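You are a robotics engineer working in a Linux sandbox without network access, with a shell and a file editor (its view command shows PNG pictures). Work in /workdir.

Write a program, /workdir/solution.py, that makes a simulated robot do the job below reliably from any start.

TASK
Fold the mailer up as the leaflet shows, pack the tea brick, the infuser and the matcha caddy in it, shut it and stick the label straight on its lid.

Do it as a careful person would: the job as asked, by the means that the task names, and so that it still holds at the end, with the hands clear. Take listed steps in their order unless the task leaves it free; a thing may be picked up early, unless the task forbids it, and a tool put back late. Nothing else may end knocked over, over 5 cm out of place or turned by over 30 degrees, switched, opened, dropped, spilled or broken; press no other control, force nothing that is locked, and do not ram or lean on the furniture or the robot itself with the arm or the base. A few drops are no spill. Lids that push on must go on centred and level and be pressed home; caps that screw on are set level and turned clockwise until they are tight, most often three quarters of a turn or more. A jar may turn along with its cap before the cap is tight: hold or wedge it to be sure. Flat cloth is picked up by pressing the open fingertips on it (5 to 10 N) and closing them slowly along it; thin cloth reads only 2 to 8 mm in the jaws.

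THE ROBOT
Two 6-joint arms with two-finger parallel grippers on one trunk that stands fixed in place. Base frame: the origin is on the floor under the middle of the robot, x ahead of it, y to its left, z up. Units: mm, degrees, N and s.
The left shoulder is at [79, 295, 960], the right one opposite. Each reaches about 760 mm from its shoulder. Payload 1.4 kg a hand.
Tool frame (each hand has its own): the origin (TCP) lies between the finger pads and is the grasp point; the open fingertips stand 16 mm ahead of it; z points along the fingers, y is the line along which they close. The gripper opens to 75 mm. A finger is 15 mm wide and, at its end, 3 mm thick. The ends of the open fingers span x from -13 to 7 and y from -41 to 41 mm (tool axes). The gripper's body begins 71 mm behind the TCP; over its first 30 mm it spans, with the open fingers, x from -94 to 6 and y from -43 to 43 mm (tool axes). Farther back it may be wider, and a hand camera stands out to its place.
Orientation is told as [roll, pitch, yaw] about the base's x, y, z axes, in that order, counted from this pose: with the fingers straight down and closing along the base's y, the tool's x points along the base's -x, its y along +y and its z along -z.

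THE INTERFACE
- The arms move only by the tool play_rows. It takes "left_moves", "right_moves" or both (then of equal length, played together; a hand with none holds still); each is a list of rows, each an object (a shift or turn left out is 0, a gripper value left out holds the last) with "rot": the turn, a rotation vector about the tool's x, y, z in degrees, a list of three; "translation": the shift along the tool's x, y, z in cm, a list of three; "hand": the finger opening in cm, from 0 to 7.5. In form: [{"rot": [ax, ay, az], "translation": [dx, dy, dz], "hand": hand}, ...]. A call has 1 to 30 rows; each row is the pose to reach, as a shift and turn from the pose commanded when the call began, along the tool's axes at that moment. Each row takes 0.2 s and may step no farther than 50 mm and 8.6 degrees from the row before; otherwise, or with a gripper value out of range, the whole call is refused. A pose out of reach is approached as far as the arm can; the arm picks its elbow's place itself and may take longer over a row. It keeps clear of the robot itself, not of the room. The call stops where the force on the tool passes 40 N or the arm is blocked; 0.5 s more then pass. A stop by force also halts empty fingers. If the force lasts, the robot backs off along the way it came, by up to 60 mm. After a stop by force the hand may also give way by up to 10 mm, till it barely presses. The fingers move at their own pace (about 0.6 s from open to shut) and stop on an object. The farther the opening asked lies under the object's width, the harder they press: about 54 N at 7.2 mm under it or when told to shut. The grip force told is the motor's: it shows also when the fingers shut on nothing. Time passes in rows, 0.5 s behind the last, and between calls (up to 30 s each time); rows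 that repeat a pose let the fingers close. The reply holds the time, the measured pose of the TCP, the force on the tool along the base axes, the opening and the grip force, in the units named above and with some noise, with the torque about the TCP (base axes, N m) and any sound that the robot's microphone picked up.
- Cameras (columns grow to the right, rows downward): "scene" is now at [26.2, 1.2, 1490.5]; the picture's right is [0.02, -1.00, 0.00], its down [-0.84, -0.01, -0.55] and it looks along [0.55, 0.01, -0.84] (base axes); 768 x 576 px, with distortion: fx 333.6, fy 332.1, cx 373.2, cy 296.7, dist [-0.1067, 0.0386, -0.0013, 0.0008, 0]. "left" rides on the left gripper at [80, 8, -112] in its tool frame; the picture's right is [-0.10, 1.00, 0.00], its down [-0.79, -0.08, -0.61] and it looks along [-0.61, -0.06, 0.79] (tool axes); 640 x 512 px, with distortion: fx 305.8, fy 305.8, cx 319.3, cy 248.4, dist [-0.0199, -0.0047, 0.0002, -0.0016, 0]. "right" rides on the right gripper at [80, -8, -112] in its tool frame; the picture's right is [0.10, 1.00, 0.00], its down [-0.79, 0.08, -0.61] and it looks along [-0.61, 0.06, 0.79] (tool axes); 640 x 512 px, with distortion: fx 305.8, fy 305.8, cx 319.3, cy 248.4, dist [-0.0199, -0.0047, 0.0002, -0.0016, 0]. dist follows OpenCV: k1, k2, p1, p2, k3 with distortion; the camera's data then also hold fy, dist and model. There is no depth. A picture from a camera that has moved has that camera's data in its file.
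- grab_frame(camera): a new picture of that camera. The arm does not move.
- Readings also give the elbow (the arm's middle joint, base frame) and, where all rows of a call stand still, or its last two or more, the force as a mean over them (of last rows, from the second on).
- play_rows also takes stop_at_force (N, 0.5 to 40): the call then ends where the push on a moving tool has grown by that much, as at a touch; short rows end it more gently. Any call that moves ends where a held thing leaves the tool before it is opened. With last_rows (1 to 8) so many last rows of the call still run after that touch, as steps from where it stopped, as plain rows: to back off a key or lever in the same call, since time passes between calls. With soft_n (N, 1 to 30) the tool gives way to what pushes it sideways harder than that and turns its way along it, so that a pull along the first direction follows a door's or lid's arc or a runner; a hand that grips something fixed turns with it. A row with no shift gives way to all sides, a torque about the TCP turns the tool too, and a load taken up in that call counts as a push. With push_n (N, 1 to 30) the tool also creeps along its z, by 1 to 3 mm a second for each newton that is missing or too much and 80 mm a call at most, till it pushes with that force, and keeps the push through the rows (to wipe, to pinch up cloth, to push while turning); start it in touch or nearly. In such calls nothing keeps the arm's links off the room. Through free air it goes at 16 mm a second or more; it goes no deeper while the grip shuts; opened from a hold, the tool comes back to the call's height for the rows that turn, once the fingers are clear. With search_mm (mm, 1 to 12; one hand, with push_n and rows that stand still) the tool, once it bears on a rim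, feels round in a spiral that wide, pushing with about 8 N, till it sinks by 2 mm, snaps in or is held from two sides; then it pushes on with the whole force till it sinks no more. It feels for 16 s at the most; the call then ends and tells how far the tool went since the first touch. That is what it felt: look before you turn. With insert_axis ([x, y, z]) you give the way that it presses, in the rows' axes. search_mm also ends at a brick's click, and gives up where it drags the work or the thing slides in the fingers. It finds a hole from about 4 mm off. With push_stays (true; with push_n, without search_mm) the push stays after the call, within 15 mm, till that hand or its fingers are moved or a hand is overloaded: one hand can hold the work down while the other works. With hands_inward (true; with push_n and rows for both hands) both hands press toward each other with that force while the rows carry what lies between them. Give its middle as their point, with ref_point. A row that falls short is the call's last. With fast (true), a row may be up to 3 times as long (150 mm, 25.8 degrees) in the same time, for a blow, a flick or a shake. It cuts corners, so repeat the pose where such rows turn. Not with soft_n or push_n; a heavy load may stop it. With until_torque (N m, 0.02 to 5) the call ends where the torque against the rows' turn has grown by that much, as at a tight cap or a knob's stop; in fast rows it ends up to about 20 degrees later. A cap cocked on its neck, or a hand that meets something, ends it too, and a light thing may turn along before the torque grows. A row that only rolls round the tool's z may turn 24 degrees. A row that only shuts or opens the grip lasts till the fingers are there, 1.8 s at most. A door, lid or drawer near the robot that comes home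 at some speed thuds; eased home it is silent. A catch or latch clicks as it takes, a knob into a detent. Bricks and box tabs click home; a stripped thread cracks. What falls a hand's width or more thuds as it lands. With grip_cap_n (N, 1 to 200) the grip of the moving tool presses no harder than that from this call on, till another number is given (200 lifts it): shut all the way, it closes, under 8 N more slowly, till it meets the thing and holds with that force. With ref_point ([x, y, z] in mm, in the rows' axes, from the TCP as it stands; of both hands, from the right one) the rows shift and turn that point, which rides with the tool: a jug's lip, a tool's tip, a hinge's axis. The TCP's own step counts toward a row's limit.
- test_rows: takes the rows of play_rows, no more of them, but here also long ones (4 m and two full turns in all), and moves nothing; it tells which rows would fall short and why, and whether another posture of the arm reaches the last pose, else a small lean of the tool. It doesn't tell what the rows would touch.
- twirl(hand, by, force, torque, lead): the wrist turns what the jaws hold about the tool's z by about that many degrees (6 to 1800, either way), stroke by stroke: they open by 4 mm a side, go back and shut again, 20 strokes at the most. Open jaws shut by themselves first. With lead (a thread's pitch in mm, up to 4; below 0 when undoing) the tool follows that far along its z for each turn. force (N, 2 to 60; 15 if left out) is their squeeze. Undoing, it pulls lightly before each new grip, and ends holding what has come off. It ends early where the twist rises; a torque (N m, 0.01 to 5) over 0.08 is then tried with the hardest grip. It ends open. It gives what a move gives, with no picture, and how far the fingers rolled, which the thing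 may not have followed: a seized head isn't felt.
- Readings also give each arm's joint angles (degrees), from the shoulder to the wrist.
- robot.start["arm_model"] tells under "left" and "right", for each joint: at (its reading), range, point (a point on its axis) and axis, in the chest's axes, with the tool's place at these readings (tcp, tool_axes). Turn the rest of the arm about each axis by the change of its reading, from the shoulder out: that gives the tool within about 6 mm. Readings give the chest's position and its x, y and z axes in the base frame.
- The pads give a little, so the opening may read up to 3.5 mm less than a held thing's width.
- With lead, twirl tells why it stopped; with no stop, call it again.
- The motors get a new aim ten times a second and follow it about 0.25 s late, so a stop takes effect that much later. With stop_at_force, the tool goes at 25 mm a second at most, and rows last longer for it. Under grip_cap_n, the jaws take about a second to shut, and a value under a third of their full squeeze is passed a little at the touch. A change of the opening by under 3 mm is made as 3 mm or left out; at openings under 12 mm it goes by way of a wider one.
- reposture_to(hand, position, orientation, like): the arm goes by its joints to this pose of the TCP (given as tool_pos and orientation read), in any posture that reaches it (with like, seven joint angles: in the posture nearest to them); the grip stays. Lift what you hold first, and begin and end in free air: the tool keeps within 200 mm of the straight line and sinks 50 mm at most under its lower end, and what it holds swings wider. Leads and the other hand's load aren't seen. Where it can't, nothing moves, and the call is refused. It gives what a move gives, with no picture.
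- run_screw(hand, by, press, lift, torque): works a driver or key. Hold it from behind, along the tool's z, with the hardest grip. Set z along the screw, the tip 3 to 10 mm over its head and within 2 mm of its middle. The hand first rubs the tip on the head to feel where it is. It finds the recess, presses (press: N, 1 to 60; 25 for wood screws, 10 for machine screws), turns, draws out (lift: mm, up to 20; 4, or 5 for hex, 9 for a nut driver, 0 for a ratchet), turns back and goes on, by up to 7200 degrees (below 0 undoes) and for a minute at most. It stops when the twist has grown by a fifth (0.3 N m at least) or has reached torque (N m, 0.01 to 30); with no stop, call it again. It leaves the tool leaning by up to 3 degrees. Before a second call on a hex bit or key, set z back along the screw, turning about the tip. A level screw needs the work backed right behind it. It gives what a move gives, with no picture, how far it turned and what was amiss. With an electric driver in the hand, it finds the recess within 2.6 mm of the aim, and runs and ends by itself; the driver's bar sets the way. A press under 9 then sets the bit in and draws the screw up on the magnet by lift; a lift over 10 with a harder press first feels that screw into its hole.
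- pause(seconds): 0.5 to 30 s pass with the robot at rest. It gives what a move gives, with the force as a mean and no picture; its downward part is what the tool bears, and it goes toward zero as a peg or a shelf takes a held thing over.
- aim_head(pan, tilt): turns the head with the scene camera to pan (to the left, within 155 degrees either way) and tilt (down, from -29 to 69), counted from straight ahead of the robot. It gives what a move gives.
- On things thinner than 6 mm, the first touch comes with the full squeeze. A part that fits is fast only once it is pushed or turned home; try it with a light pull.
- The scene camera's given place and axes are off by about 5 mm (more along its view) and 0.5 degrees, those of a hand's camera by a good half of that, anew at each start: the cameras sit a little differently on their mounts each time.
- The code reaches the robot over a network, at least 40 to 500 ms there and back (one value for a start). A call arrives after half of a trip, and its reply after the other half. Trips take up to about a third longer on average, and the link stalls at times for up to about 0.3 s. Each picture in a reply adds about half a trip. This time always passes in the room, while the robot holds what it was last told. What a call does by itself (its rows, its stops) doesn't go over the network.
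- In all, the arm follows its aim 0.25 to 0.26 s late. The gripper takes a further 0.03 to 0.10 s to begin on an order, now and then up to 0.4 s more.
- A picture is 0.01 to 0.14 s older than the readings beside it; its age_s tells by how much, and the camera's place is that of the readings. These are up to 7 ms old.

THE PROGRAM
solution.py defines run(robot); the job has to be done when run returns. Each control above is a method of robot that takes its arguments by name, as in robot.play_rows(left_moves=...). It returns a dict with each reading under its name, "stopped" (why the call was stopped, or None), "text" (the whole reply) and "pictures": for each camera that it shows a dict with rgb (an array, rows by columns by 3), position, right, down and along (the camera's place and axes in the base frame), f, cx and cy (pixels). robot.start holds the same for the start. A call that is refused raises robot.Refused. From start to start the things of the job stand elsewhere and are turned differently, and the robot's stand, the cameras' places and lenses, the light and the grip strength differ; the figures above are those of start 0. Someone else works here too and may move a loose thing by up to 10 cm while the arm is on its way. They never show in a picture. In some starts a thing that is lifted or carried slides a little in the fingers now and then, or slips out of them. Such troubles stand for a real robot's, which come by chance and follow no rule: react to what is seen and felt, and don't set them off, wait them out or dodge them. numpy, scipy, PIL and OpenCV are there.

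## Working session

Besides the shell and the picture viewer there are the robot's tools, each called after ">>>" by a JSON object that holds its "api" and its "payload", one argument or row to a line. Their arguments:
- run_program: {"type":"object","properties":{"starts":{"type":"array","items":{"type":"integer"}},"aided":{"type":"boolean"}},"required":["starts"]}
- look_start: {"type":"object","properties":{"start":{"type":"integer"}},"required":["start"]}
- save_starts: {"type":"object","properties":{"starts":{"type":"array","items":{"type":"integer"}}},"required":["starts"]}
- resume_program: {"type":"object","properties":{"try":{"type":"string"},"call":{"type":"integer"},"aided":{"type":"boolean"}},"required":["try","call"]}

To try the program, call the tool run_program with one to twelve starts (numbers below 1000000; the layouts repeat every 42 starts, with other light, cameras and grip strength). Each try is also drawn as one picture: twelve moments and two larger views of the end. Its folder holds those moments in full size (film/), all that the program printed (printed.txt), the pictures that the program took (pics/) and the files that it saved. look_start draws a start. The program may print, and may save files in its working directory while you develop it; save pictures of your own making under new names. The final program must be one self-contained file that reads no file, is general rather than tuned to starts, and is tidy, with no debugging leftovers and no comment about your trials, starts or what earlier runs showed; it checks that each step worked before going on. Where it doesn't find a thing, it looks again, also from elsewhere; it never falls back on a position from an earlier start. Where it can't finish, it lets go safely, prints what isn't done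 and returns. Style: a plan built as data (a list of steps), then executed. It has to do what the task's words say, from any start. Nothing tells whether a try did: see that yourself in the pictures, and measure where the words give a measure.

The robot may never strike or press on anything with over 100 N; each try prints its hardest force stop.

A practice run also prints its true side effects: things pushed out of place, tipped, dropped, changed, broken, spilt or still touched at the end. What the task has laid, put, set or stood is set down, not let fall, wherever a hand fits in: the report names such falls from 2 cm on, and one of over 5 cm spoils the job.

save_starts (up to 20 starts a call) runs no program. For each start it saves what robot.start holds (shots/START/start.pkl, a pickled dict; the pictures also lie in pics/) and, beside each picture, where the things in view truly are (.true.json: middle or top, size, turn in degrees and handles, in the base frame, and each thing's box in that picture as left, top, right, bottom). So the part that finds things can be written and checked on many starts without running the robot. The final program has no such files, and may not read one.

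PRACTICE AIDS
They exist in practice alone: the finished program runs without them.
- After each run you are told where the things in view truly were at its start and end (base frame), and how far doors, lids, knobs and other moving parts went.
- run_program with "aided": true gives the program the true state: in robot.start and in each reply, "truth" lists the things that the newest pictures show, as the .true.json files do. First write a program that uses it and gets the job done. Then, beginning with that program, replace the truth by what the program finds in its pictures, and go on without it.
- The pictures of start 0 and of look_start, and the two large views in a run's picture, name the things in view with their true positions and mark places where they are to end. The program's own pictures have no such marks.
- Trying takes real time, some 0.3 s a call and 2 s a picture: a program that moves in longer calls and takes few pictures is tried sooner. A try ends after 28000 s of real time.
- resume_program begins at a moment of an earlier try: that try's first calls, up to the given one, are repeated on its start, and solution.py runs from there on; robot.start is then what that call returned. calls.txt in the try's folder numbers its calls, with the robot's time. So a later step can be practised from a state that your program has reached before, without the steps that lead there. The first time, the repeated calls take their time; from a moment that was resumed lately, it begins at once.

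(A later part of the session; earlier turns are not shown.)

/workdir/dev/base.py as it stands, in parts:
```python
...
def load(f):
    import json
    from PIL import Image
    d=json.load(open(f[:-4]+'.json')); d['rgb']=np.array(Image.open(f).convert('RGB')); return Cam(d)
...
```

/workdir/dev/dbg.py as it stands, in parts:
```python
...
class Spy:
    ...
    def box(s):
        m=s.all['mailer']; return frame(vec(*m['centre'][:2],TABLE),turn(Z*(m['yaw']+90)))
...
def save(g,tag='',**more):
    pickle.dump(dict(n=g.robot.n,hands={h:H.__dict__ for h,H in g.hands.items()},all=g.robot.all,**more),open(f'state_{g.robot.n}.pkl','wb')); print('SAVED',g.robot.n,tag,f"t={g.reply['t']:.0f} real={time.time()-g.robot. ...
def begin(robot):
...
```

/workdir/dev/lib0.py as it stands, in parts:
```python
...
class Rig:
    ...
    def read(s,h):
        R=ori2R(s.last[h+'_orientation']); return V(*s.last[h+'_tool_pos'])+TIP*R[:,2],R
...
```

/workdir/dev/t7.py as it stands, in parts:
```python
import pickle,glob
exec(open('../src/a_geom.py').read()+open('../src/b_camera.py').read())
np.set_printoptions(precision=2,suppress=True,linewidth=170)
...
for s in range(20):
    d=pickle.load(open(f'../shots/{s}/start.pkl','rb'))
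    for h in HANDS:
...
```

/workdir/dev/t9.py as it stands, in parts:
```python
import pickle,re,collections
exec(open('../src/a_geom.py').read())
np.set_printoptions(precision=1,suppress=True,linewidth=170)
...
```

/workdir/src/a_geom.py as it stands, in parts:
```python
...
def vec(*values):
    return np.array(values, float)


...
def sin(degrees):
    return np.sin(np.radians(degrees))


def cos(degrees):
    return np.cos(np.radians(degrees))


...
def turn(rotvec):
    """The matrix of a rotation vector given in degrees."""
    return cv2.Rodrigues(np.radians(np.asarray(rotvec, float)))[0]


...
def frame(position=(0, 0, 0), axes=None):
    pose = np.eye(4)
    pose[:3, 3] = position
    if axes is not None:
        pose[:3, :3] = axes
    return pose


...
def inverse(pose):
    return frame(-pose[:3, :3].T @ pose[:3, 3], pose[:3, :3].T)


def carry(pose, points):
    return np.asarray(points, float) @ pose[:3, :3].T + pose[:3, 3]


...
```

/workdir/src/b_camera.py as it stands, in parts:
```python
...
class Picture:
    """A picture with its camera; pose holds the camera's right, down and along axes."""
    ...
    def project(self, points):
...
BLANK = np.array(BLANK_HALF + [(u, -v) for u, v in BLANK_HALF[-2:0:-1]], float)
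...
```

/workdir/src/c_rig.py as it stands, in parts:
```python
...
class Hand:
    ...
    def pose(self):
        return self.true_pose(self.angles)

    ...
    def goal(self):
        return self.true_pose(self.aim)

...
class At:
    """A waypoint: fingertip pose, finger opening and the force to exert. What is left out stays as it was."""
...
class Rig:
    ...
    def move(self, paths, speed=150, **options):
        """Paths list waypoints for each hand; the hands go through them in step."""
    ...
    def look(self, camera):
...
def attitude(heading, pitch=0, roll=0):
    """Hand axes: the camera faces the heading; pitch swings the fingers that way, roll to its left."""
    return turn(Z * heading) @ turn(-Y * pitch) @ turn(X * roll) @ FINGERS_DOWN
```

```bash
cd /workdir; cat src/c_rig.py dev/dbg.py dev/cal.py dev/e.py dev/mk.sh dev/mont.py
```

```text
# ---------------------------------------------------------------- moving the hands


class Trouble(Exception):
    """A step did not work."""


MID_ANGLES = vec(0, 38, 95, 38, 0, 0)
JOINT_STIFFNESS = vec(80, 80, 80, 10, 10, 10)
JOINT_LAG = vec(0.25, 0.85, 0.55, 0.45, 0.45, 0.35)
FINGER_ENDS = np.array([(5, 39.7, 0), (5, -39.7, 0)])
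# Joint offsets, joint gains, place of the arm's foot, place of the camera, sag of the wrist.
ERROR_MEAN = np.r_[0, 1, -0.3, 1, 0, 0, -1, -0.3, -0.2, -0.33, -0.45, -0.13, 0, 0, 0, 0, -0.7, 0, np.zeros(6), 0, 0]
ERROR_SPREAD = np.r_[1, 1.5, 1.5, 3, 2, 2, 0.4, [0.25] * 5, 10, 5, 5, 0.6, 0.6, 0.3, [2] * 3, [0.25] * 3, 0.2, 0.2]


class Hand:
    """One arm: what was commanded, what is read, and where its fingertips truly are."""

    def __init__(self, name, reply):
        self.name = name
        self.error = ERROR_MEAN.copy()
        self.mount = None
        self.lag, self.bias, self.way = JOINT_LAG.copy(), np.zeros(6), np.zeros(6)
        self.take(reply)
        self.grip = self.opening
        self.start_from_reading()

    def take(self, reply):
        axes = Rotation.from_euler("xyz", reply[self.name + "_orientation"], degrees=True).as_matrix() @ FINGERS_DOWN
        self.reading = frame(vec(*reply[self.name + "_tool_pos"]) + TIP * axes[:, 2], axes)
        self.angles = arm_angles(self.name, self.reading)
        self.opening = reply[self.name + "_opening"]
        self.force = vec(*reply[self.name + "_ft_force"])

    def start_from_reading(self):
        self.command, self.aim = self.reading, self.angles
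        self.way, self.push = np.zeros(6), np.zeros(3)

    def joint_error(self, q, error):
        middle = MID_ANGLES - 38 * SIDE[self.name] * np.eye(6)[0]
        pitch = q[1] + q[2] + q[3] - 90
        sag = vec(0, 0, 0, error[24] * cos(pitch), error[25] * sin(pitch) * sin(q[4]), 0)
        return error[:6] + error[6:12] * (q - middle) / 50 + sag

    def foot_error(self, error):
        foot = frame(vec(60, 300 * SIDE[self.name], 920))
        return foot @ nudge(error[12:18]) @ inverse(foot)

    def true_pose(self, q, error=None):
        error = self.error if error is None else error
        return self.foot_error(error) @ arm_chain(self.name, q + self.joint_error(q, error))[0]

    def angles_for(self, pose):
        wanted = arm_angles(self.name, inverse(self.foot_error(self.error)) @ pose)
        q = wanted
        for _ in range(2):
            q = wanted - self.joint_error(q, self.error)
        return q

    @property
    def pose(self):
        return self.true_pose(self.angles)

    @property
    def goal(self):
        return self.true_pose(self.aim)

    @property
    def camera(self):
        return self.pose @ self.mount @ nudge(self.error[18:24])

    def calibrate(self, sightings, picture, tips):
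        """Fits the arm's errors to (joint angles, true camera pose) pairs; returns the typical misfit in mm."""
        def misfit(x):
            error = ERROR_MEAN + x * ERROR_SPREAD
            mount = self.mount @ nudge(error[18:24])
            poses = [gap(camera @ inverse(mount), self.true_pose(q, error)) / np.repeat([0.6, 0.15], 3)
                     for q, camera in sightings]
            ends = picture.placed(mount).project(FINGER_ENDS)
            return np.r_[np.ravel(poses), np.ravel(ends[ends[:, 0].argsort()] - tips) / 0.4, x]

        first = least_squares(misfit, np.zeros(len(ERROR_MEAN)))
        result = least_squares(misfit, first.x, loss="soft_l1", f_scale=2)
        self.error = ERROR_MEAN + result.x * ERROR_SPREAD
        return 0.6 * np.linalg.norm(result.fun[:6 * len(sightings)].reshape(-1, 6)[:, :3], axis=1)


def between(start, end, share):
    step = gap(end, start) * share
    return frame(start[:3, 3] + step[:3], turn(step[3:]) @ start[:3, :3])


class At:
    """A waypoint: fingertip pose, finger opening and the force to exert. What is left out stays as it was."""

    def __init__(self, pose=None, grip=None, push=None, speed=None, rows=1):
        self.pose, self.grip, self.speed, self.rows = pose, grip, speed, rows
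        self.push = None if push is None else np.zeros(3) + push

    def after(self, last):
        fields = zip((self.pose, self.grip, self.push), (last.pose, last.grip, last.push))
        return At(*(old if new is None else new for new, old in fields), self.speed, self.rows)

    def rows_from(self, last, speed):
        shift, twist = np.linalg.norm(gap(self.pose, last.pose).reshape(2, 3), axis=1)
        change = np.linalg.norm(self.push - last.push)
        return int(np.ceil(max(shift / (0.2 * (self.speed or speed)), twist / 7, change / 4, self.rows)))

    def toward(self, end, share):
        return At(between(self.pose, end.pose, share), end.grip, self.push + share * (end.push - self.push))


class Rig:
    """Moves the fingertips along true poses, leading each joint by what its friction holds back."""

    def __init__(self, robot):
        self.robot = robot
        self.reply = robot.start if "left_tool_pos" in robot.start else robot.pause(seconds=0.5)
        self.hands = {name: Hand(name, self.reply) for name in HANDS}
        self.heard = ""

    def take(self, reply):
        self.reply = reply
        self.heard += reply["text"]
        for hand in self.hands.values():
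            hand.take(reply)

    def move(self, paths, speed=150, **options):
        """Paths list waypoints for each hand; the hands go through them in step."""
        rows = {name: [] for name in paths}
        now = {name: At(self.hands[name].goal, self.hands[name].grip, self.hands[name].push) for name in paths}
        for index in range(max(map(len, paths.values()))):
            then = {name: (path[index] if index < len(path) else At()).after(now[name]) for name, path in paths.items()}
            count = max(then[name].rows_from(now[name], speed) for name in paths)
            for name in paths:
                rows[name] += [now[name].toward(then[name], (k + 1) / count) for k in range(count)]
            now = then
        for first in range(0, len(rows[name]), 30):
            self.play({name: some[first:first + 30] for name, some in rows.items()}, options)

    def play(self, rows, options):
        moves, states = {}, {}
        for name, some in rows.items():
            hand = self.hands[name]
            origin = inverse(hand.command @ frame(-TIP * Z))
            aim, way, command = hand.aim, hand.way, hand.command
            moves[name + "_moves"] = []
            for at in some:
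                q = hand.angles_for(at.pose)
                way = np.clip(way + (q - aim) / 0.15, -1, 1)
                aim = q
                strain = np.degrees(arm_levers(name, q).T @ at.push / JOINT_STIFFNESS)
                led = arm_chain(name, q + hand.bias + hand.lag * way + strain)[0]
                size = (np.linalg.norm(gap(led, command).reshape(2, 3), axis=1) / (47, 8.5)).max()
                command = led if size <= 1 else between(command, led, 1 / size)
                row = origin @ command @ frame(-TIP * Z)
                moves[name + "_moves"].append({"translation": (row[:3, 3] / 10).tolist(),
                                               "rot": rotvec(row[:3, :3]).tolist(), "hand": float(at.grip) / 10})
            states[name] = (aim, way, command, at.grip, at.push)
        self.take(self.robot.play_rows(**moves, **options))
        for name, state in states.items():
            hand = self.hands[name]
            hand.aim, hand.way, hand.command, hand.grip, hand.push = state
        if self.reply["stopped"] or "out of reach" in self.reply["text"]:
            for name in rows:
                self.hands[name].start_from_reading()
            raise Trouble(self.reply["stopped"] or [l for l in self.reply["text"].split("\n") if "out of reach" in l][0])

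    def look(self, camera):
        picture = Picture(self.robot.grab_frame(camera=camera)["pictures"][camera])
        if camera in HANDS:
            hand = self.hands[camera]
            if hand.mount is None:
                hand.mount = inverse(hand.reading) @ picture.pose
            return picture.placed(hand.camera)
        return picture


def attitude(heading, pitch=0, roll=0):
    """Hand axes: the camera faces the heading; pitch swings the fingers that way, roll to its left."""
    return turn(Z * heading) @ turn(-Y * pitch) @ turn(X * roll) @ FINGERS_DOWN

import time,pickle,os,sys,traceback
np.set_printoptions(precision=1,suppress=True,linewidth=170)
class Spy:
    """dev wrapper: counts calls, keeps the truth, prints odd lines"""
    def __init__(s,robot,n=0):
        s._r=robot; s.start=robot.start; s.Refused=robot.Refused; s.n=n; s.T={t['name']:t for t in robot.start.get('truth',[])}; s.t0=time.time(); s.all=dict(s.T)
    def __getattr__(s,name):
        def f(**k):
            r=getattr(s._r,name)(**k); s.n+=1
            if name=='grab_frame':
                s.T={t['name']:t for t in r.get('truth',[])}; s.all.update(s.T)
            else:
                extra=[l for l in r['text'].split('\n') if not l.startswith(('t:','left_','right_','chest','head','left joints','right joints'))]
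                if extra: print('   NOTE',s.n,extra)
            return r
        return f
    def say(s,tag=''):
        T=s.T; ab=lambda k:''.join(w[0] for w in k.split()[1:])
        print(f'  [{s.n}] {tag}',' '.join(f"{ab(k)}={t['now']:.0f}" for k,t in T.items() if 'now' in t and abs(t['now'])>1),(T['mailer']['centre'],T['mailer']['yaw'],T['mailer']['tilt']) if 'mailer' in T else '')
    def box(s):
        m=s.all['mailer']; return frame(vec(*m['centre'][:2],TABLE),turn(Z*(m['yaw']+90)))
def show(g,h,B=np.eye(4),tag=''):
    H=g.hands[h]; I=inverse(B); print(f"  {tag} {h[0]} aim{(I@H.goal)[:3,3]} at{(I@H.pose)[:3,3]} F{I[:3,:3]@H.force} g{H.opening}")
def save(g,tag='',**more):
    pickle.dump(dict(n=g.robot.n,hands={h:H.__dict__ for h,H in g.hands.items()},all=g.robot.all,**more),open(f'state_{g.robot.n}.pkl','wb')); print('SAVED',g.robot.n,tag,f"t={g.reply['t']:.0f} real={time.time()-g.robot.t0:.0f}")
def begin(robot):
    import base64
    robot=Spy(robot); g=Rig(robot); S={}
    if STATE:
        S=pickle.loads(base64.b64decode(STATE)); robot.n+=S['n']; robot.all={**S['all'],**robot.T}
        for h in HANDS: g.hands[h].__dict__.update(S['hands'][h])
        g.take(g.reply)
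    return robot,g,S
VIEWS=[(0,10,0,-40,0,110),(5,30,20,-20,30,70),(30,25,-20,-10,0,60),(45,0,10,-10,60,110),(60,40,0,10,0,70),(85,20,25,40,40,90),(90,5,-15,30,90,120),(110,30,-10,50,20,60)]
def calibrate(g,B,h):
    s=SIDE[h]; H=g.hands[h]; S=[];P=[];lag=[]
    for k,(hd,pi,ro,u,v,z) in enumerate(VIEWS):
        pose=frame(B[:3,3]+vec(u,s*v,z),attitude(-s*hd,pi,s*ro))
        if joint_room(h,pose)<5: print('skip',k); continue
        g.move({h:([At(frame(60*Z)@pose)] if k==0 else [])+[At(pose),At()]},speed=200)
        p=g.look(h); P.append(p); c=camera_from_blank(p,B)
        lag.append((H.way.copy(),arm_angles(h,H.command)-H.angles))
        if c is not None:
            S.append((H.angles,c)); e=gap(c,H.camera); m=H.calibrate(S,p,fingertip_pixels(P))
    print(H.error,m)
    return S
def run(robot):
    robot,g,S=begin(robot); B=robot.box(); off=[vec(6,0,0)]
    P=lambda u,v,z,R,grip=None,push=None: At(robot.box()@frame(vec(u,v,z),R)@frame(-off[0]),grip,None if push is None else B[:3,:3]@vec(*push))
    L=attitude(90,45)
    g.move(dict(right=[P(0,-50,60,L,75),P(0,-50,12,L)]))
    g.move(dict(right=[P(0,-50,2.8,L),P(0,-50,2.8,L,push=(0,0,-22))]),speed=20)
    for grip,ramp,pitch,f in ((75,0,0,2),(75,0,0,4),(75,10,0,2),(75,10,0,4),(75,10,20,2),(75,30,0,2),(75,30,0,4),(75,30,20,4),(75,50,0,3),(75,50,0,6),(75,65,0,5),(0,30,0,3),(0,50,0,4)):
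        R=turn(X*-ramp)@attitude(0,pitch); off[0]=vec(6,grip/2,0); o=''
        g.move(dict(left=[P(0,215,30,R,grip),P(0,213,8,R)]))
        g.move(dict(left=[P(0,212,0,R),P(0,212,0,R,push=(0,0,-2)),P(0,207,0,R,push=(0,-f-1,-3))]),speed=20)
        o+=f" {(inverse(robot.box())@g.hands['left'].pose@frame(off[0]))[1:3,3]}"
        for z in (4,10,20):
            g.move(dict(left=[P(0,207-z/10,z,R,push=(0,-f,0))]),speed=15); g.look('left'); T=robot.T
            o+=f" | {(inverse(robot.box())@g.hands['left'].pose@frame(off[0]))[1:3,3]} "+','.join(f"{T['mailer left '+n]['now']:.0f}" if 'mailer left '+n in T else '?' for n in ('outer wall','wall top','inner wall'))
        g.move(dict(left=[P(0,225,20,R,push=(0,0,0))]),speed=60); g.look('left'); T=robot.T
        o+=" free "+','.join(f"{T['mailer left '+n]['now']:.1f}" if 'mailer left '+n in T else '?' for n in ('outer wall','wall top','inner wall'))
        print(robot.n,grip,ramp,pitch,f,o)
        g.move(dict(left=[P(0,225,35,R),P(0,190,35,R),P(0,190,8,R),P(0,190,2,R,push=(0,0,-3)),P(0,190,20,R,push=(0,0,0))]),speed=80)
cd /workdir; (cat src/*.py; if [ -n "$1" ]; then echo "STATE='$(base64 -w0 runs/$1/state_$2.pkl)'"; else echo "STATE=None"; fi; cat dev/dbg.py dev/cal.py dev/e.py) > solution.py; python3 -m py_compile solution.py
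import sys
from PIL import Image, ImageDraw
# usage: mont.py cols width [crop=l,t,r,b] files...
cols=int(sys.argv[1]); w=int(sys.argv[2]); fs=sys.argv[3:]; crop=None
if fs[0].startswith('crop='): crop=tuple(map(int,fs[0][5:].split(','))); fs=fs[1:]
ims=[]
for f in fs:
    a=Image.open(f).convert('RGB')
    if a.size==(640,512): a=a.rotate(180).crop((0,100,640,512))
    elif crop: a=a.crop(crop)
    a=a.resize((w,int(a.size[1]*w/a.size[0])),Image.LANCZOS); ImageDraw.Draw(a).text((3,3),f.split('/')[-1][:-4],fill=(255,255,0)); ims.append(a)
h=max(a.size[1] for a in ims)
im=Image.new('RGB',(cols*w,h*((len(ims)+cols-1)//cols)))
for i,a in enumerate(ims): im.paste(a,((i%cols)*w,(i//cols)*h))
im.save('/tmp/a.png')
```

View /workdir/start0/pics/000_scene.png

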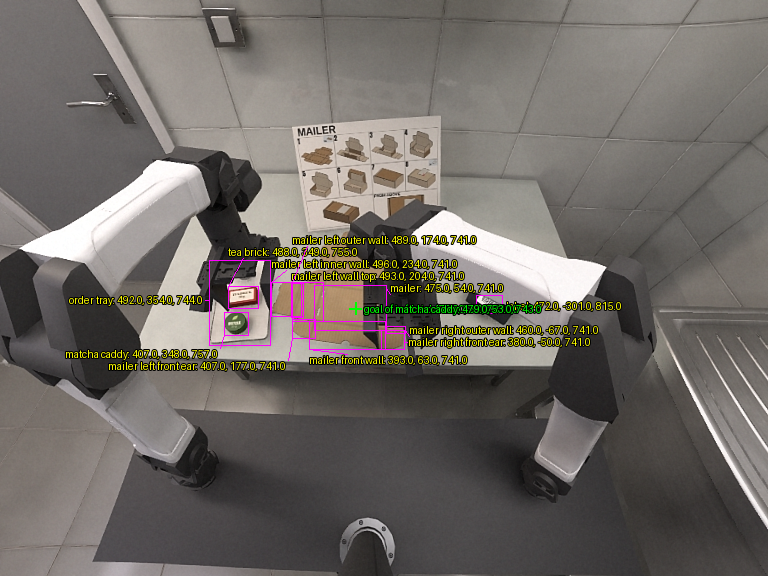

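```bash
cd /workdir; ls runs/014_start1 runs/014_start1/film; cat runs/014_start1/printed.txt; python3 -c "
import json
for t in json.load(open('shots/1/pics/000_scene.true.json')) if True else []: print(t)
" 2>&1 | head -40
```

```text
runs/014_start1:
calls.txt
film
film.png
pics
printed.txt
solution.py

runs/014_start1/film:
00_46s.png
01_60s.png
02_70s.png
03_81s.png
04_92s.png
05_103s.png
06_117s.png
07_131s.png
08_147s.png
09_165s.png
10_185s.png
11_201s.png
43 75 0 0 2  [202.4   1.7] | [202.6   3.7] 0,0,0 | [197.6   9.6] 0,0,0 | [196.8  19.5] 0,0,0 free 0.0,0.2,0.0
54 75 0 0 4  [201.5   1. ] | [201.6   3.9] 0,0,0 | [187.3  10.4] 1,0,0 | [183.1  19.2] 1,0,0 free 1.0,0.4,0.2
65 75 10 0 2  [209.3  -0.2] | [201.9   2.7] 0,0,-0 | [201.7   9.1] 3,1,1 | [195.4  20.7] 0,1,1 free 0.3,1.2,1.3
76 75 10 0 4  [201.1   0.3] | [201.2   2. ] 0,-0,0 | [201.3   8.5] 2,1,1 | [199.7  20.6] 6,4,3 free -0.0,0.6,0.8
87 75 10 20 2  [211.   -0.2] | [202.1   4.3] 0,-0,0 | [197.   12.6] 0,-0,0 | [196.3  22.3] 0,-0,0 free 0.0,-0.1,0.1
98 75 30 0 2  [210.1   0.9] | [201.1   5.4] 0,-0,0 | [199.1  11.5] 0,-0,0 | [198.6  22.1] 0,-0,0 free 0.0,-0.1,0.1
109 75 30 0 4  [205.8   1.4] | [198.2   6.3] 0,-0,0 | [191.8  14.5] 0,-0,0 | [189.5  24.2] 0,-0,0 free 0.0,-0.1,0.1
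120 75 30 20 4  [210.5   0.6] | [197.3   6.4] 0,-0,-0 | [191.1  15.4] 0,-0,-0 | [190.5  25.1] 0,-0,-0 free 0.1,-0.1,-0.0
131 75 50 0 3  [209.1   2.8] | [199.6   6.8] 0,-0,0 | [198.4  13.6] 0,-0,0 | [198.1  22.7] 0,-0,0 free 0.0,-0.1,0.1
142 75 50 0 6  [199.1   4. ] | [198.8   6.3] 0,-0,0 | [198.7  11.6] 2,1,1 | [197.5  21.1] 5,3,3 free -0.0,0.8,1.0
153 75 65 0 5  [207.2   3.6] | [199.4   6.5] 0,-0,0 | [198.9  11.6] 2,1,1 | [195.5  22.1] 0,1,1 free 0.4,1.2,1.3
164 0 30 0 3  [209.8   0.5] | [200.8   4.6] 0,-0,0 | [198.  11.] 0,-0,0 | [196.2  23.9] 0,-0,0 free 0.0,-0.1,0.1
175 0 50 0 4  [206.9   2.2] | [196.4  10.7] 0,-0,0 | [195.9  16. ] 0,-0,0 | [194.7  25.6] 0,-0,0 free 0.0,-0.1,0.1
time_s
things
```

```bash
cd /workdir; python3 -c "
import json
for t in json.load(open('shots/1/pics/000_scene.true.json'))['things']: print(t)
" 2>&1 | head -40; ls runs/002_start4/pics runs/003_start1/pics | head -60
```

```text
{'name': 'mailer', 'centre': [392.0, -33.0, 741.0], 'size': [186.0, 111.0, 3.0], 'yaw': -89.0, 'tilt': 0, 'foot_top_z': [740.0, 743.0], 'box': [364, 310, 455, 363]}
{'name': 'tea brick', 'centre': [466.0, 345.0, 755.0], 'size': [76.0, 46.0, 19.0], 'yaw': -75.0, 'tilt': 0, 'foot_top_z': [746.0, 765.0], 'box': [225, 277, 262, 303]}
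{'name': 'mailer inside', 'top': [396.0, -33.0, 743.0], 'size': [142.0, 84.0], 'yaw': -89.0}
{'name': 'infuser', 'centre': [546.0, 365.0, 757.0], 'size': [44.0, 44.0, 23.0], 'yaw': -79.0, 'tilt': 0, 'foot_top_z': [746.0, 769.0], 'box': [233, 250, 254, 269]}
{'name': 'matcha caddy', 'centre': [386.0, 338.0, 757.0], 'size': [55.0, 55.0, 22.0], 'yaw': -79.0, 'tilt': 0, 'foot_top_z': [746.0, 768.0], 'box': [223, 308, 251, 334]}
{'name': 'label', 'centre': [458.0, -340.0, 815.0], 'size': [58.0, 86.0, 0.0], 'yaw': -92.0, 'tilt': 0, 'foot_top_z': [814.0, 816.0], 'box': [547, 283, 579, 322]}
{'name': 'label feeder', 'centre': [498.0, -341.0, 777.0], 'size': [120.0, 118.0, 75.0], 'yaw': -92.0, 'tilt': 0, 'foot_top_z': [740.0, 815.0], 'box': [519, 262, 591, 326]}
{'name': 'mailer right inner wall', 'centre': [396.0, -215.0, 741.0], 'handles': [[396.0, -235.0, 741.0]], 'moves': 'turns', 'axis': [-1.0, -0.02, 0.0], 'pivot': [395.0, -188.0, 741.0], 'now': 0.0, 'shut_open': [90.0, 0.0], 'box': [481, 317, 512, 363]}
{'name': 'mailer right wall top', 'centre': [395.0, -185.0, 741.0], 'moves': 'turns', 'axis': [-1.0, -0.02, 0.0], 'pivot': [395.0, -182.0, 741.0], 'now': 0.0, 'shut_open': [90.0, 0.0], 'box': [478, 317, 486, 363]}
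{'name': 'order tray', 'centre': [470.0, 349.0, 744.0], 'size': [150.0, 260.0, 9.0], 'yaw': -79.0, 'tilt': 0, 'foot_top_z': [740.0, 749.0], 'box': [204, 243, 278, 346]}
{'name': 'mailer right front ear', 'centre': [313.0, -149.0, 741.0], 'handles': [[317.0, -168.0, 741.0]], 'moves': 'turns', 'axis': [-1.0, -0.02, 0.0], 'pivot': [310.0, -125.0, 741.0], 'now': -0.0, 'shut_open': [90.0, 0.0], 'box': [454, 364, 480, 387]}
{'name': 'mailer right outer wall', 'centre': [395.0, -154.0, 741.0], 'moves': 'turns', 'axis': [-1.0, -0.02, 0.0], 'pivot': [394.0, -127.0, 741.0], 'now': -0.0, 'shut_open': [90.0, 0.0], 'box': [453, 314, 483, 365]}
{'name': 'mailer right back ear', 'centre': [476.0, -146.0, 741.0], 'handles': [[473.0, -165.0, 741.0]], 'moves': 'turns', 'axis': [-1.0, -0.02, 0.0], 'pivot': [478.0, -121.0, 741.0], 'now': 0.0, 'shut_open': [90.0, 0.0], 'box': [451, 294, 474, 315]}
{'name': 'mailer front wall', 'centre': [309.0, -35.0, 741.0], 'moves': 'turns', 'axis': [-0.02, 1.0, 0.0], 'pivot': [336.0, -35.0, 741.0], 'now': 0.0, 'shut_open': [90.0, 0.0], 'box': [363, 357, 455, 389]}
runs/002_start4/pics:
000_left.json
000_left.png
000_right.json
000_right.png
000_scene.json
000_scene.png
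002_scene.json
002_scene.png
005_left.json
005_left.png
006_scene.json
006_scene.png

runs/003_start1/pics:
000_left.json
000_left.png
000_right.json
000_right.png
000_scene.json
000_scene.png
003_right.json
003_right.png
005_right.json
005_right.png
008_right.json
008_right.png
020_right.json
020_right.png
026_right.json
026_right.png
028_right.json
028_right.png
031_right.json
031_right.png
033_right.json
033_right.png
035_right.json
035_right.png
036_scene.json
036_scene.png
038_right.json
038_right.png
```

View /workdir/runs/014_start1/film/03_81s.png

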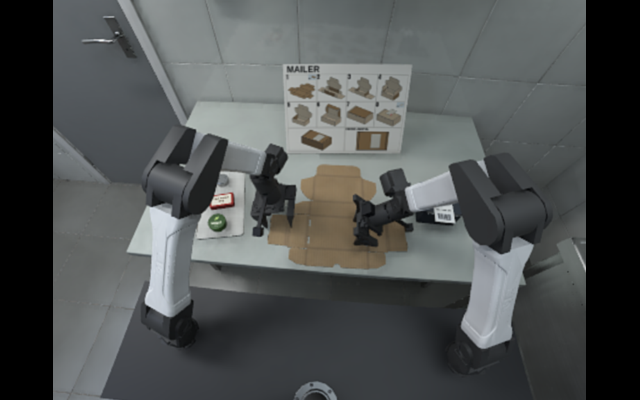

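```bash
cd /workdir; python3 -c "
from PIL import Image
a=Image.open('runs/002_start4/pics/005_left.png').rotate(180); a=a.resize((1280,1024),Image.LANCZOS); a.save('/tmp/a.png')"
```

```text
(no output)
```

View /tmp/a.png

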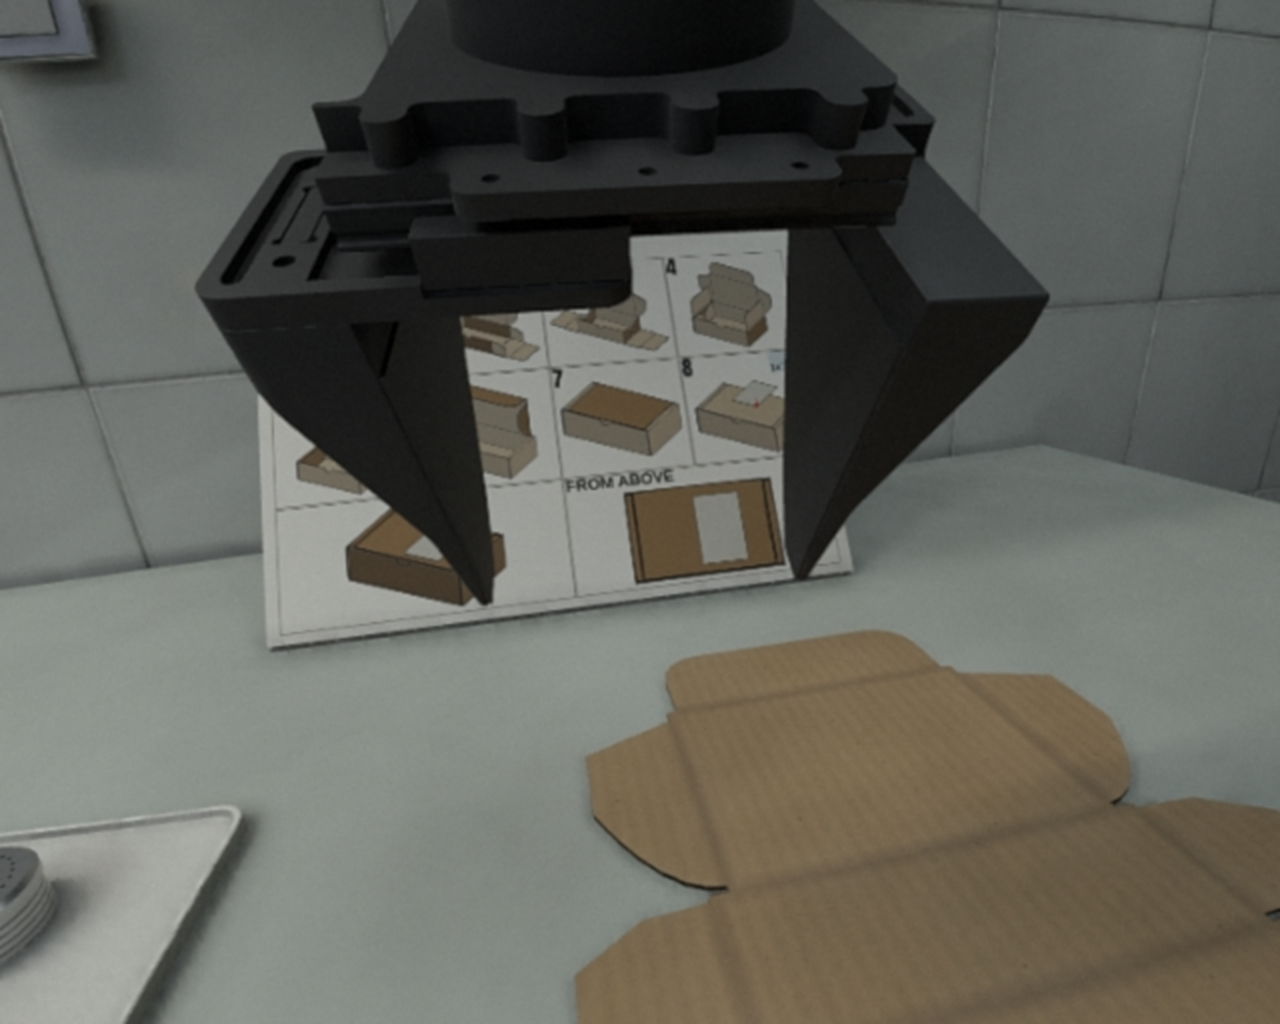

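```bash
cd /workdir; cat >> dev/dbg.py <<'EOF'
def ang(g,*names,cams=('scene',)):
    T={}
    for c in cams:
        g.look(c); T.update(g.robot.T)
        if all('mailer '+n in T for n in names): break
    return ','.join(f"{T['mailer '+n]['now']:.1f}" if 'mailer '+n in T else '?' for n in names)
EOF
cat > dev/e.py <<'EOF'
def run(robot):
    robot,g,S=begin(robot); B=robot.box(); off=[vec(6,0,0)]
    P=lambda u,v,z,R,grip=None,push=None,**k: At(robot.box()@frame(vec(u,v,z),R)@frame(-off[0]),grip,None if push is None else B[:3,:3]@vec(*push),**k)
    L=attitude(90,45)
    g.move(dict(right=[P(0,-70,60,L,75),P(0,-70,12,L)]))
    g.move(dict(right=[P(0,-70,2.8,L),P(0,-70,2.8,L,push=(0,0,-22))]),speed=20)
    N=('left outer wall','left wall top','left inner wall'); H=g.hands['left']
    def rep(tag):
        a=ang(g,*N,cams=('left','right','scene')); I=inverse(robot.box())
        print(robot.n,tag,(I@H.goal@frame(off[0]))[1:3,3],(I@H.pose@frame(off[0]))[1:3,3],(I[:3,:3]@H.force)[1:],a)
    R=turn(X*-12)@attitude(0,0); off[0]=vec(6,37.5,0)
    for k in range(3):
        g.move(dict(left=[P(0,215,30,R,75),P(0,213,8,R)]))
        g.move(dict(left=[P(0,212,0,R),P(0,212,0,R,push=(0,0,-2)),P(0,207,0,R,push=(0,-6,-4)),P(0,207,0,R,push=(0,-6,0),rows=4)]),speed=20)
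        g.move(dict(left=[P(0,204,25,R,push=(0,-5,0))]),speed=60); rep('lift')
        if robot.all['mailer left outer wall']['now']>3: break
        g.move(dict(left=[P(0,215,30,R,push=(0,0,0))]))
    g.move(dict(left=[P(0,196,45,R,push=(0,-2,0))]),speed=40); rep('45')
    g.move(dict(left=[P(0,182,65,R,push=(0,-1,0))]),speed=40); rep('65')
    g.move(dict(left=[P(0,165,80,R,push=(0,0,0))]),speed=40); rep('80')
    g.move(dict(left=[P(0,225,80,R)]),speed=40); rep('free')
    robot.pause(seconds=10); rep('later')
    R=turn(X*-45)@attitude(0,0); off[0]=vec(0,0,0)
    g.move(dict(left=[P(0,225,40,R,0),P(0,225,6,R)]));save(g)
    g.move(dict(left=[P(0,180,6,R)]),speed=40); rep('under')
    g.move(dict(left=[P(0,140,8,R)]),speed=40); rep('under')
    for top in (45,90,120,150):
        for a in (30,45,60,90,120,150):
            if a<=top:
                g.move(dict(left=[P(0,93.3+45*cos(a)+3*sin(a),1.4+45*sin(a)-3*cos(a),R),At()]),speed=40); rep(f'a{a}')
        g.move(dict(left=[P(0,93.3+45*cos(a)+3*sin(a),1.4+45*sin(a)-3*cos(a),R) for a in range(top,10,-15)]+[P(0,140,8,R),P(0,215,8,R)]),speed=60); rep('free')
        robot.pause(seconds=5); rep('later')
        g.move(dict(left=[P(0,140,8,R)]),speed=60)
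EOF
sh dev/mk.sh 006_start1 31
```

```text
(no output)
```

>>> {"api": "resume_program", "payload": {
  "try": "006_start1",
  "call": 31,
  "aided": true
}}

```text
start 1: the program ran to its end; ended at 157 s after 75 calls; force stops 0; side effects: to box is still touched; picture: runs/015_start1/film.png
truly, at the start (base frame, mm): mailer middle [392.0, -33.0, 741.0], turned -89.0 degrees; tea brick middle [466.0, 345.0, 755.0], turned -75.0 degrees; mailer inside top [396.0, -33.0, 743.0], turned -89.0 degrees; infuser middle [546.0, 365.0, 757.0], turned -79.0 degrees; matcha caddy middle [386.0, 338.0, 757.0], turned -79.0 degrees; label middle [458.0, -340.0, 815.0], turned -92.0 degrees; label feeder middle [498.0, -341.0, 777.0], turned -92.0 degrees; mailer right inner wall middle [396.0, -215.0, 741.0], turned to 0.0 degrees (shut 90.0, open 0.0); mailer right wall top middle [395.0, -185.0, 741.0], turned to 0.0 degrees (shut 90.0, open 0.0); order tray middle [470.0, 349.0, 744.0], turned -79.0 degrees; mailer right front ear middle [313.0, -149.0, 741.0], turned to -0.0 degrees (shut 90.0, open 0.0); mailer right outer wall middle [395.0, -154.0, 741.0], turned to -0.0 degrees (shut 90.0, open 0.0); mailer right back ear middle [476.0, -146.0, 741.0], turned to 0.0 degrees (shut 90.0, open 0.0); mailer front wall middle [309.0, -35.0, 741.0], turned to 0.0 degrees (shut 90.0, open 0.0)
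truly, at the end (base frame, mm): mailer middle [392.0, -33.0, 741.0], turned -88.0 degrees; tea brick middle [466.0, 345.0, 755.0], turned -75.0 degrees; mailer inside top [396.0, -33.0, 743.0], turned -88.0 degrees; matcha caddy middle [386.0, 338.0, 757.0], turned -79.0 degrees; label middle [458.0, -340.0, 815.0], turned -92.0 degrees; mailer left wall top middle [388.0, 119.0, 742.0], turned to -0.0 degrees (shut 90.0, open 0.0); mailer left inner wall middle [387.0, 149.0, 742.0], turned to -0.0 degrees (shut 90.0, open 0.0); mailer left outer wall middle [389.0, 88.0, 742.0], turned to 0.0 degrees (shut 90.0, open 0.0); mailer right outer wall middle [395.0, -154.0, 742.0], turned to 0.1 degrees (shut 90.0, open 0.0); mailer right wall top middle [396.0, -185.0, 742.0], turned to -0.0 degrees (shut 90.0, open 0.0); mailer right front ear middle [313.0, -149.0, 742.0], turned to 0.0 degrees (shut 90.0, open 0.0); mailer right back ear middle [477.0, -145.0, 742.0], turned to 0.1 degrees (shut 90.0, open 0.0); mailer left back ear middle [471.0, 83.0, 742.0], turned to -0.0 degrees (shut 90.0, open 0.0); mailer left front ear middle [307.0, 79.0, 742.0], turned to -0.0 degrees (shut 90.0, open 0.0); mailer right inner wall middle [397.0, -215.0, 742.0], turned to -0.0 degrees (shut 90.0, open 0.0); mailer front wall middle [309.0, -35.0, 742.0], turned to 0.0 degrees (shut 90.0, open 0.0)
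truly, parts that move: mailer right inner wall turns from 90 (shut) to 0 (open) degrees: 0 at the start, 0 to 0 on the way, -0 at the end; mailer right wall top turns from 90 (shut) to 0 (open) degrees: 0 at the start, 0 to 0 on the way, -0 at the end; mailer right front ear turns from 90 (shut) to 0 (open) degrees: -0 at the start, -0 to -0 on the way, 0 at the end; mailer right outer wall turns from 90 (shut) to 0 (open) degrees: -0 at the start, -0 to 0.1 on the way, 0.1 at the end; mailer right back ear turns from 90 (shut) to 0 (open) degrees: 0 at the start, 0 to 0.1 on the way, 0.1 at the end; mailer front wall turns from 90 (shut) to 0 (open) degrees: 0 at the start, 0 to 0 on the way, 0 at the end; mailer left inner wall turns from 90 (shut) to 0 (open) degrees: 0 at the start, 0 to 5.5 on the way, -0 at the end; mailer left wall top turns from 90 (shut) to 0 (open) degrees: 0 at the start, 0 to 6 on the way, -0 at the end
37 lift [204.  25.] [197.4  27. ] [ 6.7 -1.5] 7.5,6.0,5.5
39 45 [196.  45.] [185.4  45.7] [-0.1 -2.7] 0.1,0.1,0.2
41 65 [182.  65.] [178.3  65.4] [ 0.8 -2.8] 0.1,0.1,0.2
43 80 [165.  80.] [165.1  82. ] [ 1.2 -1.9] 0.1,0.1,0.2
45 free [225.  80.] [224.5  80.7] [-1.6  0.1] 0.1,0.1,0.2
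47 later [225.  80.] [224.5  80.7] [-1.6  0.1] 0.1,0.1,0.2
SAVED 48  t=81 real=62
50 under [180.   6.] [180.7   6.4] [-0.3 -2.1] 0.0,-0.0,-0.0
52 under [140.   8.] [139.9   9.2] [ 0.9 -1.4] 0.0,-0.0,-0.0
54 a30 [133.8  21.3] [133.6  21.2] [ 0.  -2.2] 0.0,-0.0,-0.0
56 a45 [127.2  31.1] [126.9  29.8] [ 1.1 -2.7] 0.0,-0.0,-0.0
58 free [215.   8.] [214.8   6.9] [-1.8  0.2] 0.0,-0.0,-0.0
60 later [215.   8.] [214.8   6.9] [-1.8  0.2] 0.0,-0.0,-0.0
63 a30 [133.8  21.3] [133.3  21.3] [-0.2 -2.7] 0.0,-0.0,-0.0
65 a45 [127.2  31.1] [128.2  29.1] [ 0.4 -2.1] 0.0,-0.0,-0.0
67 a60 [118.4  38.9] [117.9  39.2] [-0.  -2.1] 0.0,-0.0,-0.0
69 a90 [96.3 46.4] [96.1 46.3] [ 0.9 -2.4] 0.0,-0.0,-0.0
71 free [215.   8.] [214.7   6.4] [-2.8  1.8] 0.0,-0.0,-0.0
73 later [215.   8.] [214.7   6.4] [-2.8  1.8] 0.0,-0.0,-0.0
76 a30 [133.8  21.3] [135.3  19.4] [ 0.1 -0.4] 0.0,-0.0,-0.0
78 a45 [127.2  31.1] [128.1  30.7] [ 0.1 -2.9] 0.0,-0.0,-0.0
80 a60 [118.4  38.9] [118.3  38.6] [ 1.3 -1.4] 0.0,-0.0,-0.0
82 a90 [96.3 46.4] [95.9 45.9] [ 0.8 -2. ] 0.0,-0.0,-0.0
84 a120 [73.4 41.9] [74.3 40.5] [1.1 1.8] 0.0,-0.0,-0.0
86 free [215.   8.] [214.3   7.6] [-1.7  2.2] 0.0,-0.0,-0.0
88 later [215.   8.] [214.3   7.6] [-1.7  2.2] 0.0,-0.0,-0.0
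91 a30 [133.8  21.3] [134.1  21.9] [ 0.3 -2.3] 0.0,-0.0,-0.0
93 a45 [127.2  31.1] [128.7  30.3] [ 0.5 -2.2] 0.0,-0.0,-0.0
95 a60 [118.4  38.9] [118.7  39.6] [ 0.3 -2.2] 0.0,-0.0,-0.0
97 a90 [96.3 46.4] [96.3 47.6] [ 0.8 -2.3] 0.0,-0.0,-0.0
99 a120 [73.4 41.9] [73.1 41.6] [1.6 1.3] 0.0,-0.0,-0.0
101 a150 [55.8 26.5] [57.4 26.7] [2.5 2.2] 0.0,-0.0,-0.0
103 free [215.   8.] [215.7   7.6] [-0.3  1.9] 0.0,-0.0,-0.0
105 later [215.   8.] [215.7   7.6] [-0.3  1.9] 0.0,-0.0,-0.0
```

```bash
cd /workdir; python3 - <<'EOF'
s=open('dev/e.py').read()
a=s.index("    g.move(dict(left=[P(0,196,45"); b=s.index("    g.move(dict(left=[P(0,225,80")
s=s[:a]+"""    g.move(dict(left=[P(0,201,35,R,push=(0,-5,0))]),speed=60); rep('35')
    R=turn(X*-25)@attitude(0,0)
    g.move(dict(left=[P(0,194,50,R,push=(0,-4,-.5))]),speed=60); rep('50')
    R=turn(X*-35)@attitude(0,0)
    g.move(dict(left=[P(0,180,62,R,push=(0,-3,-.5))]),speed=60); rep('65')
    g.move(dict(left=[P(0,160,75,R,push=(0,-2,-.5))]),speed=60); rep('80')
"""+s[b:]
s=s.replace("P(0,225,80,R)]","P(0,200,40,R,push=(0,0,0)),P(0,225,30,R)]")
s=s.replace("    for top in","    if robot.all['mailer left outer wall']['now']<3: return\n    for top in")
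open('dev/e.py','w').write(s)
EOF
sh dev/mk.sh 006_start1 31
```

```text
(no output)
```

>>> {"api": "resume_program", "payload": {
  "try": "006_start1",
  "call": 31,
  "aided": true
}}

```text
start 1: the program ran to its end; ended at 163 s after 82 calls; force stops 0; side effects: to box is still touched; picture: runs/016_start1/film.png
truly, at the start (base frame, mm): mailer middle [392.0, -33.0, 741.0], turned -89.0 degrees; tea brick middle [466.0, 345.0, 755.0], turned -75.0 degrees; mailer inside top [396.0, -33.0, 743.0], turned -89.0 degrees; infuser middle [546.0, 365.0, 757.0], turned -79.0 degrees; matcha caddy middle [386.0, 338.0, 757.0], turned -79.0 degrees; label middle [458.0, -340.0, 815.0], turned -92.0 degrees; label feeder middle [498.0, -341.0, 777.0], turned -92.0 degrees; mailer right inner wall middle [396.0, -215.0, 741.0], turned to 0.0 degrees (shut 90.0, open 0.0); mailer right wall top middle [395.0, -185.0, 741.0], turned to 0.0 degrees (shut 90.0, open 0.0); order tray middle [470.0, 349.0, 744.0], turned -79.0 degrees; mailer right front ear middle [313.0, -149.0, 741.0], turned to -0.0 degrees (shut 90.0, open 0.0); mailer right outer wall middle [395.0, -154.0, 741.0], turned to -0.0 degrees (shut 90.0, open 0.0); mailer right back ear middle [476.0, -146.0, 741.0], turned to 0.0 degrees (shut 90.0, open 0.0); mailer front wall middle [309.0, -35.0, 741.0], turned to 0.0 degrees (shut 90.0, open 0.0)
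truly, at the end (base frame, mm): mailer middle [392.0, -33.0, 741.0], turned -88.0 degrees; tea brick middle [466.0, 345.0, 755.0], turned -75.0 degrees; mailer inside top [396.0, -33.0, 743.0], turned -88.0 degrees; matcha caddy middle [386.0, 338.0, 757.0], turned -79.0 degrees; label middle [458.0, -340.0, 815.0], turned -92.0 degrees; mailer right outer wall middle [395.0, -154.0, 742.0], turned to 0.1 degrees (shut 90.0, open 0.0); mailer left outer wall middle [389.0, 69.0, 768.0], turned to 71.9 degrees (shut 90.0, open 0.0); mailer left wall top middle [389.0, 78.0, 797.0], turned to 10.2 degrees (shut 90.0, open 0.0); mailer right wall top middle [396.0, -185.0, 742.0], turned to -0.0 degrees (shut 90.0, open 0.0); mailer left inner wall middle [389.0, 76.0, 828.0], turned to 12.0 degrees (shut 90.0, open 0.0); mailer right front ear middle [314.0, -149.0, 742.0], turned to 0.0 degrees (shut 90.0, open 0.0); mailer right back ear middle [477.0, -145.0, 742.0], turned to 0.1 degrees (shut 90.0, open 0.0); mailer left front ear middle [307.0, 79.0, 742.0], turned to -0.0 degrees (shut 90.0, open 0.0); mailer left back ear middle [471.0, 83.0, 742.0], turned to -0.0 degrees (shut 90.0, open 0.0); mailer right inner wall middle [397.0, -215.0, 742.0], turned to -0.0 degrees (shut 90.0, open 0.0); mailer front wall middle [309.0, -35.0, 742.0], turned to 0.0 degrees (shut 90.0, open 0.0)
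truly, parts that move: mailer right inner wall turns from 90 (shut) to 0 (open) degrees: 0 at the start, 0 to 0 on the way, -0 at the end; mailer right wall top turns from 90 (shut) to 0 (open) degrees: 0 at the start, 0 to 0 on the way, -0 at the end; mailer right front ear turns from 90 (shut) to 0 (open) degrees: -0 at the start, -0 to -0 on the way, 0 at the end; mailer right outer wall turns from 90 (shut) to 0 (open) degrees: -0 at the start, -0 to 0.1 on the way, 0.1 at the end; mailer right back ear turns from 90 (shut) to 0 (open) degrees: 0 at the start, 0 to 0.1 on the way, 0.1 at the end; mailer front wall turns from 90 (shut) to 0 (open) degrees: 0 at the start, 0 to 0 on the way, 0 at the end; mailer left inner wall turns from 90 (shut) to 0 (open) degrees: 0 at the start, 0 to 19.8 on the way, 12 at the end; mailer left wall top turns from 90 (shut) to 0 (open) degrees: 0 at the start, 0 to 17.5 on the way, 10.2 at the end
37 lift [204.  25.] [179.9  30. ] [ 0.6 -2.4] 0.0,0.9,1.0
42 lift [204.  25.] [197.3  25.6] [ 4.4 -2.2] 7.0,6.6,6.0
44 35 [201.  35.] [194.2  35.7] [ 4.5 -1.4] 9.8,9.3,8.5
46 50 [194.  50.] [188.1  49.3] [ 1.4 -0.2] 16.2,10.8,9.7
48 65 [180.  62.] [179.4  60.3] [ 1.1 -2. ] 22.4,11.6,10.6
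50 80 [160.  75.] [162.2  73.9] [ 2.8 -1.8] 34.6,11.2,10.1
52 free [225.  30.] [226.1  28.8] [-1.3  1.7] 13.1,1.0,1.1
54 later [225.  30.] [226.1  28.8] [-1.3  1.7] 13.1,1.0,1.1
SAVED 55  t=88 real=83
57 under [180.   6.] [181.9   5.6] [ 2.7 -1.2] 15.4,1.5,1.4
59 under [140.   8.] [143.2   8.4] [1.4 1.2] 22.3,17.2,19.2
61 a30 [133.8  21.3] [137.7  16.8] [ 1.2 -2.2] 26.8,17.3,18.9
63 a45 [127.2  31.1] [132.1  25.5] [ 1.9 -3.3] 33.9,16.0,15.8
65 free [215.   8.] [215.2   8. ] [-1.9  2.1] 13.7,10.4,12.2
67 later [215.   8.] [215.2   8. ] [-1.9  2.1] 13.7,10.4,12.2
70 a30 [133.8  21.3] [135.3  19.5] [ 0.8 -3.3] 28.0,17.3,19.0
72 a45 [127.2  31.1] [132.2  25.1] [ 2.  -2.9] 33.3,16.0,16.2
74 a60 [118.4  38.9] [124.9  34.3] [ 4.  -3.1] 44.8,12.2,12.3
76 a90 [96.3 46.4] [103.1  41.7] [ 2.7 -3.1] 71.8,10.0,11.8
78 free [215.   8.] [214.6   8.3] [-0.3  1.7] 33.8,10.5,12.3
80 later [215.   8.] [214.6   8.3] [-0.3  1.7] 33.8,10.5,12.3
83 a30 [133.8  21.3] [134.8  21.9] [ 0.1 -2.4] 36.1,10.5,12.3
85 a45 [127.2  31.1] [129.8  29.3] [ 0.5 -1.8] 40.2,10.5,12.3
87 a60 [118.4  38.9] [121.8  37.3] [ 2.  -1.9] 49.6,10.4,12.3
89 a90 [96.3 46.4] [102.2  43.9] [ 1.9 -2.4] 73.9,10.2,12.1
91 a120 [73.4 41.9] [78.5 40.6] [3.1 2.3] 106.7,10.2,12.1
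93 free [215.   8.] [213.8   8.4] [-1.4  1.7] 53.1,10.2,12.1
95 later [215.   8.] [213.8   8.4] [-1.4  1.7] 53.1,10.2,12.1
98 a30 [133.7  21.3] [135.7  21.4] [ 1.2 -2.3] 53.0,10.2,12.1
100 a45 [127.2  31.1] [127.4  30.9] [ 0.3 -2.8] 53.0,10.2,12.1
102 a60 [118.4  38.9] [117.9  39.1] [ 0.8 -3.4] 54.4,10.2,12.1
104 a90 [96.3 46.4] [98.  44.9] [ 1.1 -1.5] 80.4,10.2,12.1
106 a120 [73.4 41.9] [75.5 41.6] [3.2 1.9] 110.3,10.2,12.1
108 a150 [55.8 26.5] [58.  29.7] [4.7 3.7] 138.9,10.2,12.1
110 free [215.   8.] [214.7   6.7] [-1.6  1.6] 71.9,10.2,12.1
112 later [215.   8.] [214.7   6.7] [-1.6  1.6] 71.9,10.2,12.0
```

```bash
cd /workdir; cat > dev/lay.py <<'EOF'
import json,glob,pickle,sys
exec(open('src/a_geom.py').read()); exec(open('src/b_camera.py').read())
tiles=[]
for s in range(20):
    T={}
    for f in glob.glob(f'shots/{s}/pics/*.true.json'):
        for t in json.load(open(f))['things']: T[t['name']]=t
    p=Picture(pickle.load(open(f'shots/{s}/start.pkl','rb'))['pictures']['scene'])
    k=3.6; xs=np.arange(950,50,-k); ys=np.arange(680,-680,-k)
    G=np.stack(np.broadcast_arrays(xs[:,None],ys[None],740.),-1); px=p.project(G).astype(np.float32)
    im=cv2.remap(p.rgb,px[...,0],px[...,1],cv2.INTER_LINEAR)
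    def poly(P,c): cv2.polylines(im,[np.int32(np.c_[(680-P[:,1])/k,(950-P[:,0])/k])],True,c)
    m=T['mailer']; B=frame(m['centre'],turn(Z*(m['yaw']+90))); poly(carry(B,np.c_[BLANK,0*BLANK[:,0]]),(255,255,0))
    o=f"{s} {m['centre'][:2]} {m['yaw']+90}"
    for n in ('order tray','label feeder','label'):
        if n in T:
            t=T[n]; F=frame(t['centre'],turn(Z*t['yaw'])); a,b=vec(*t['size'][:2])/2; poly(carry(F,[(a,b,0),(-a,b,0),(-a,-b,0),(a,-b,0)]),(0,255,255))
    cv2.putText(im,o,(3,12),0,0.4,(255,255,255)); tiles.append(im)
cv2.imwrite('/tmp/a.png',np.vstack([np.hstack(tiles[i:i+4]) for i in range(0,20,4)])[...,::-1])
EOF
python3 dev/lay.py
```

```text
(no output)
```

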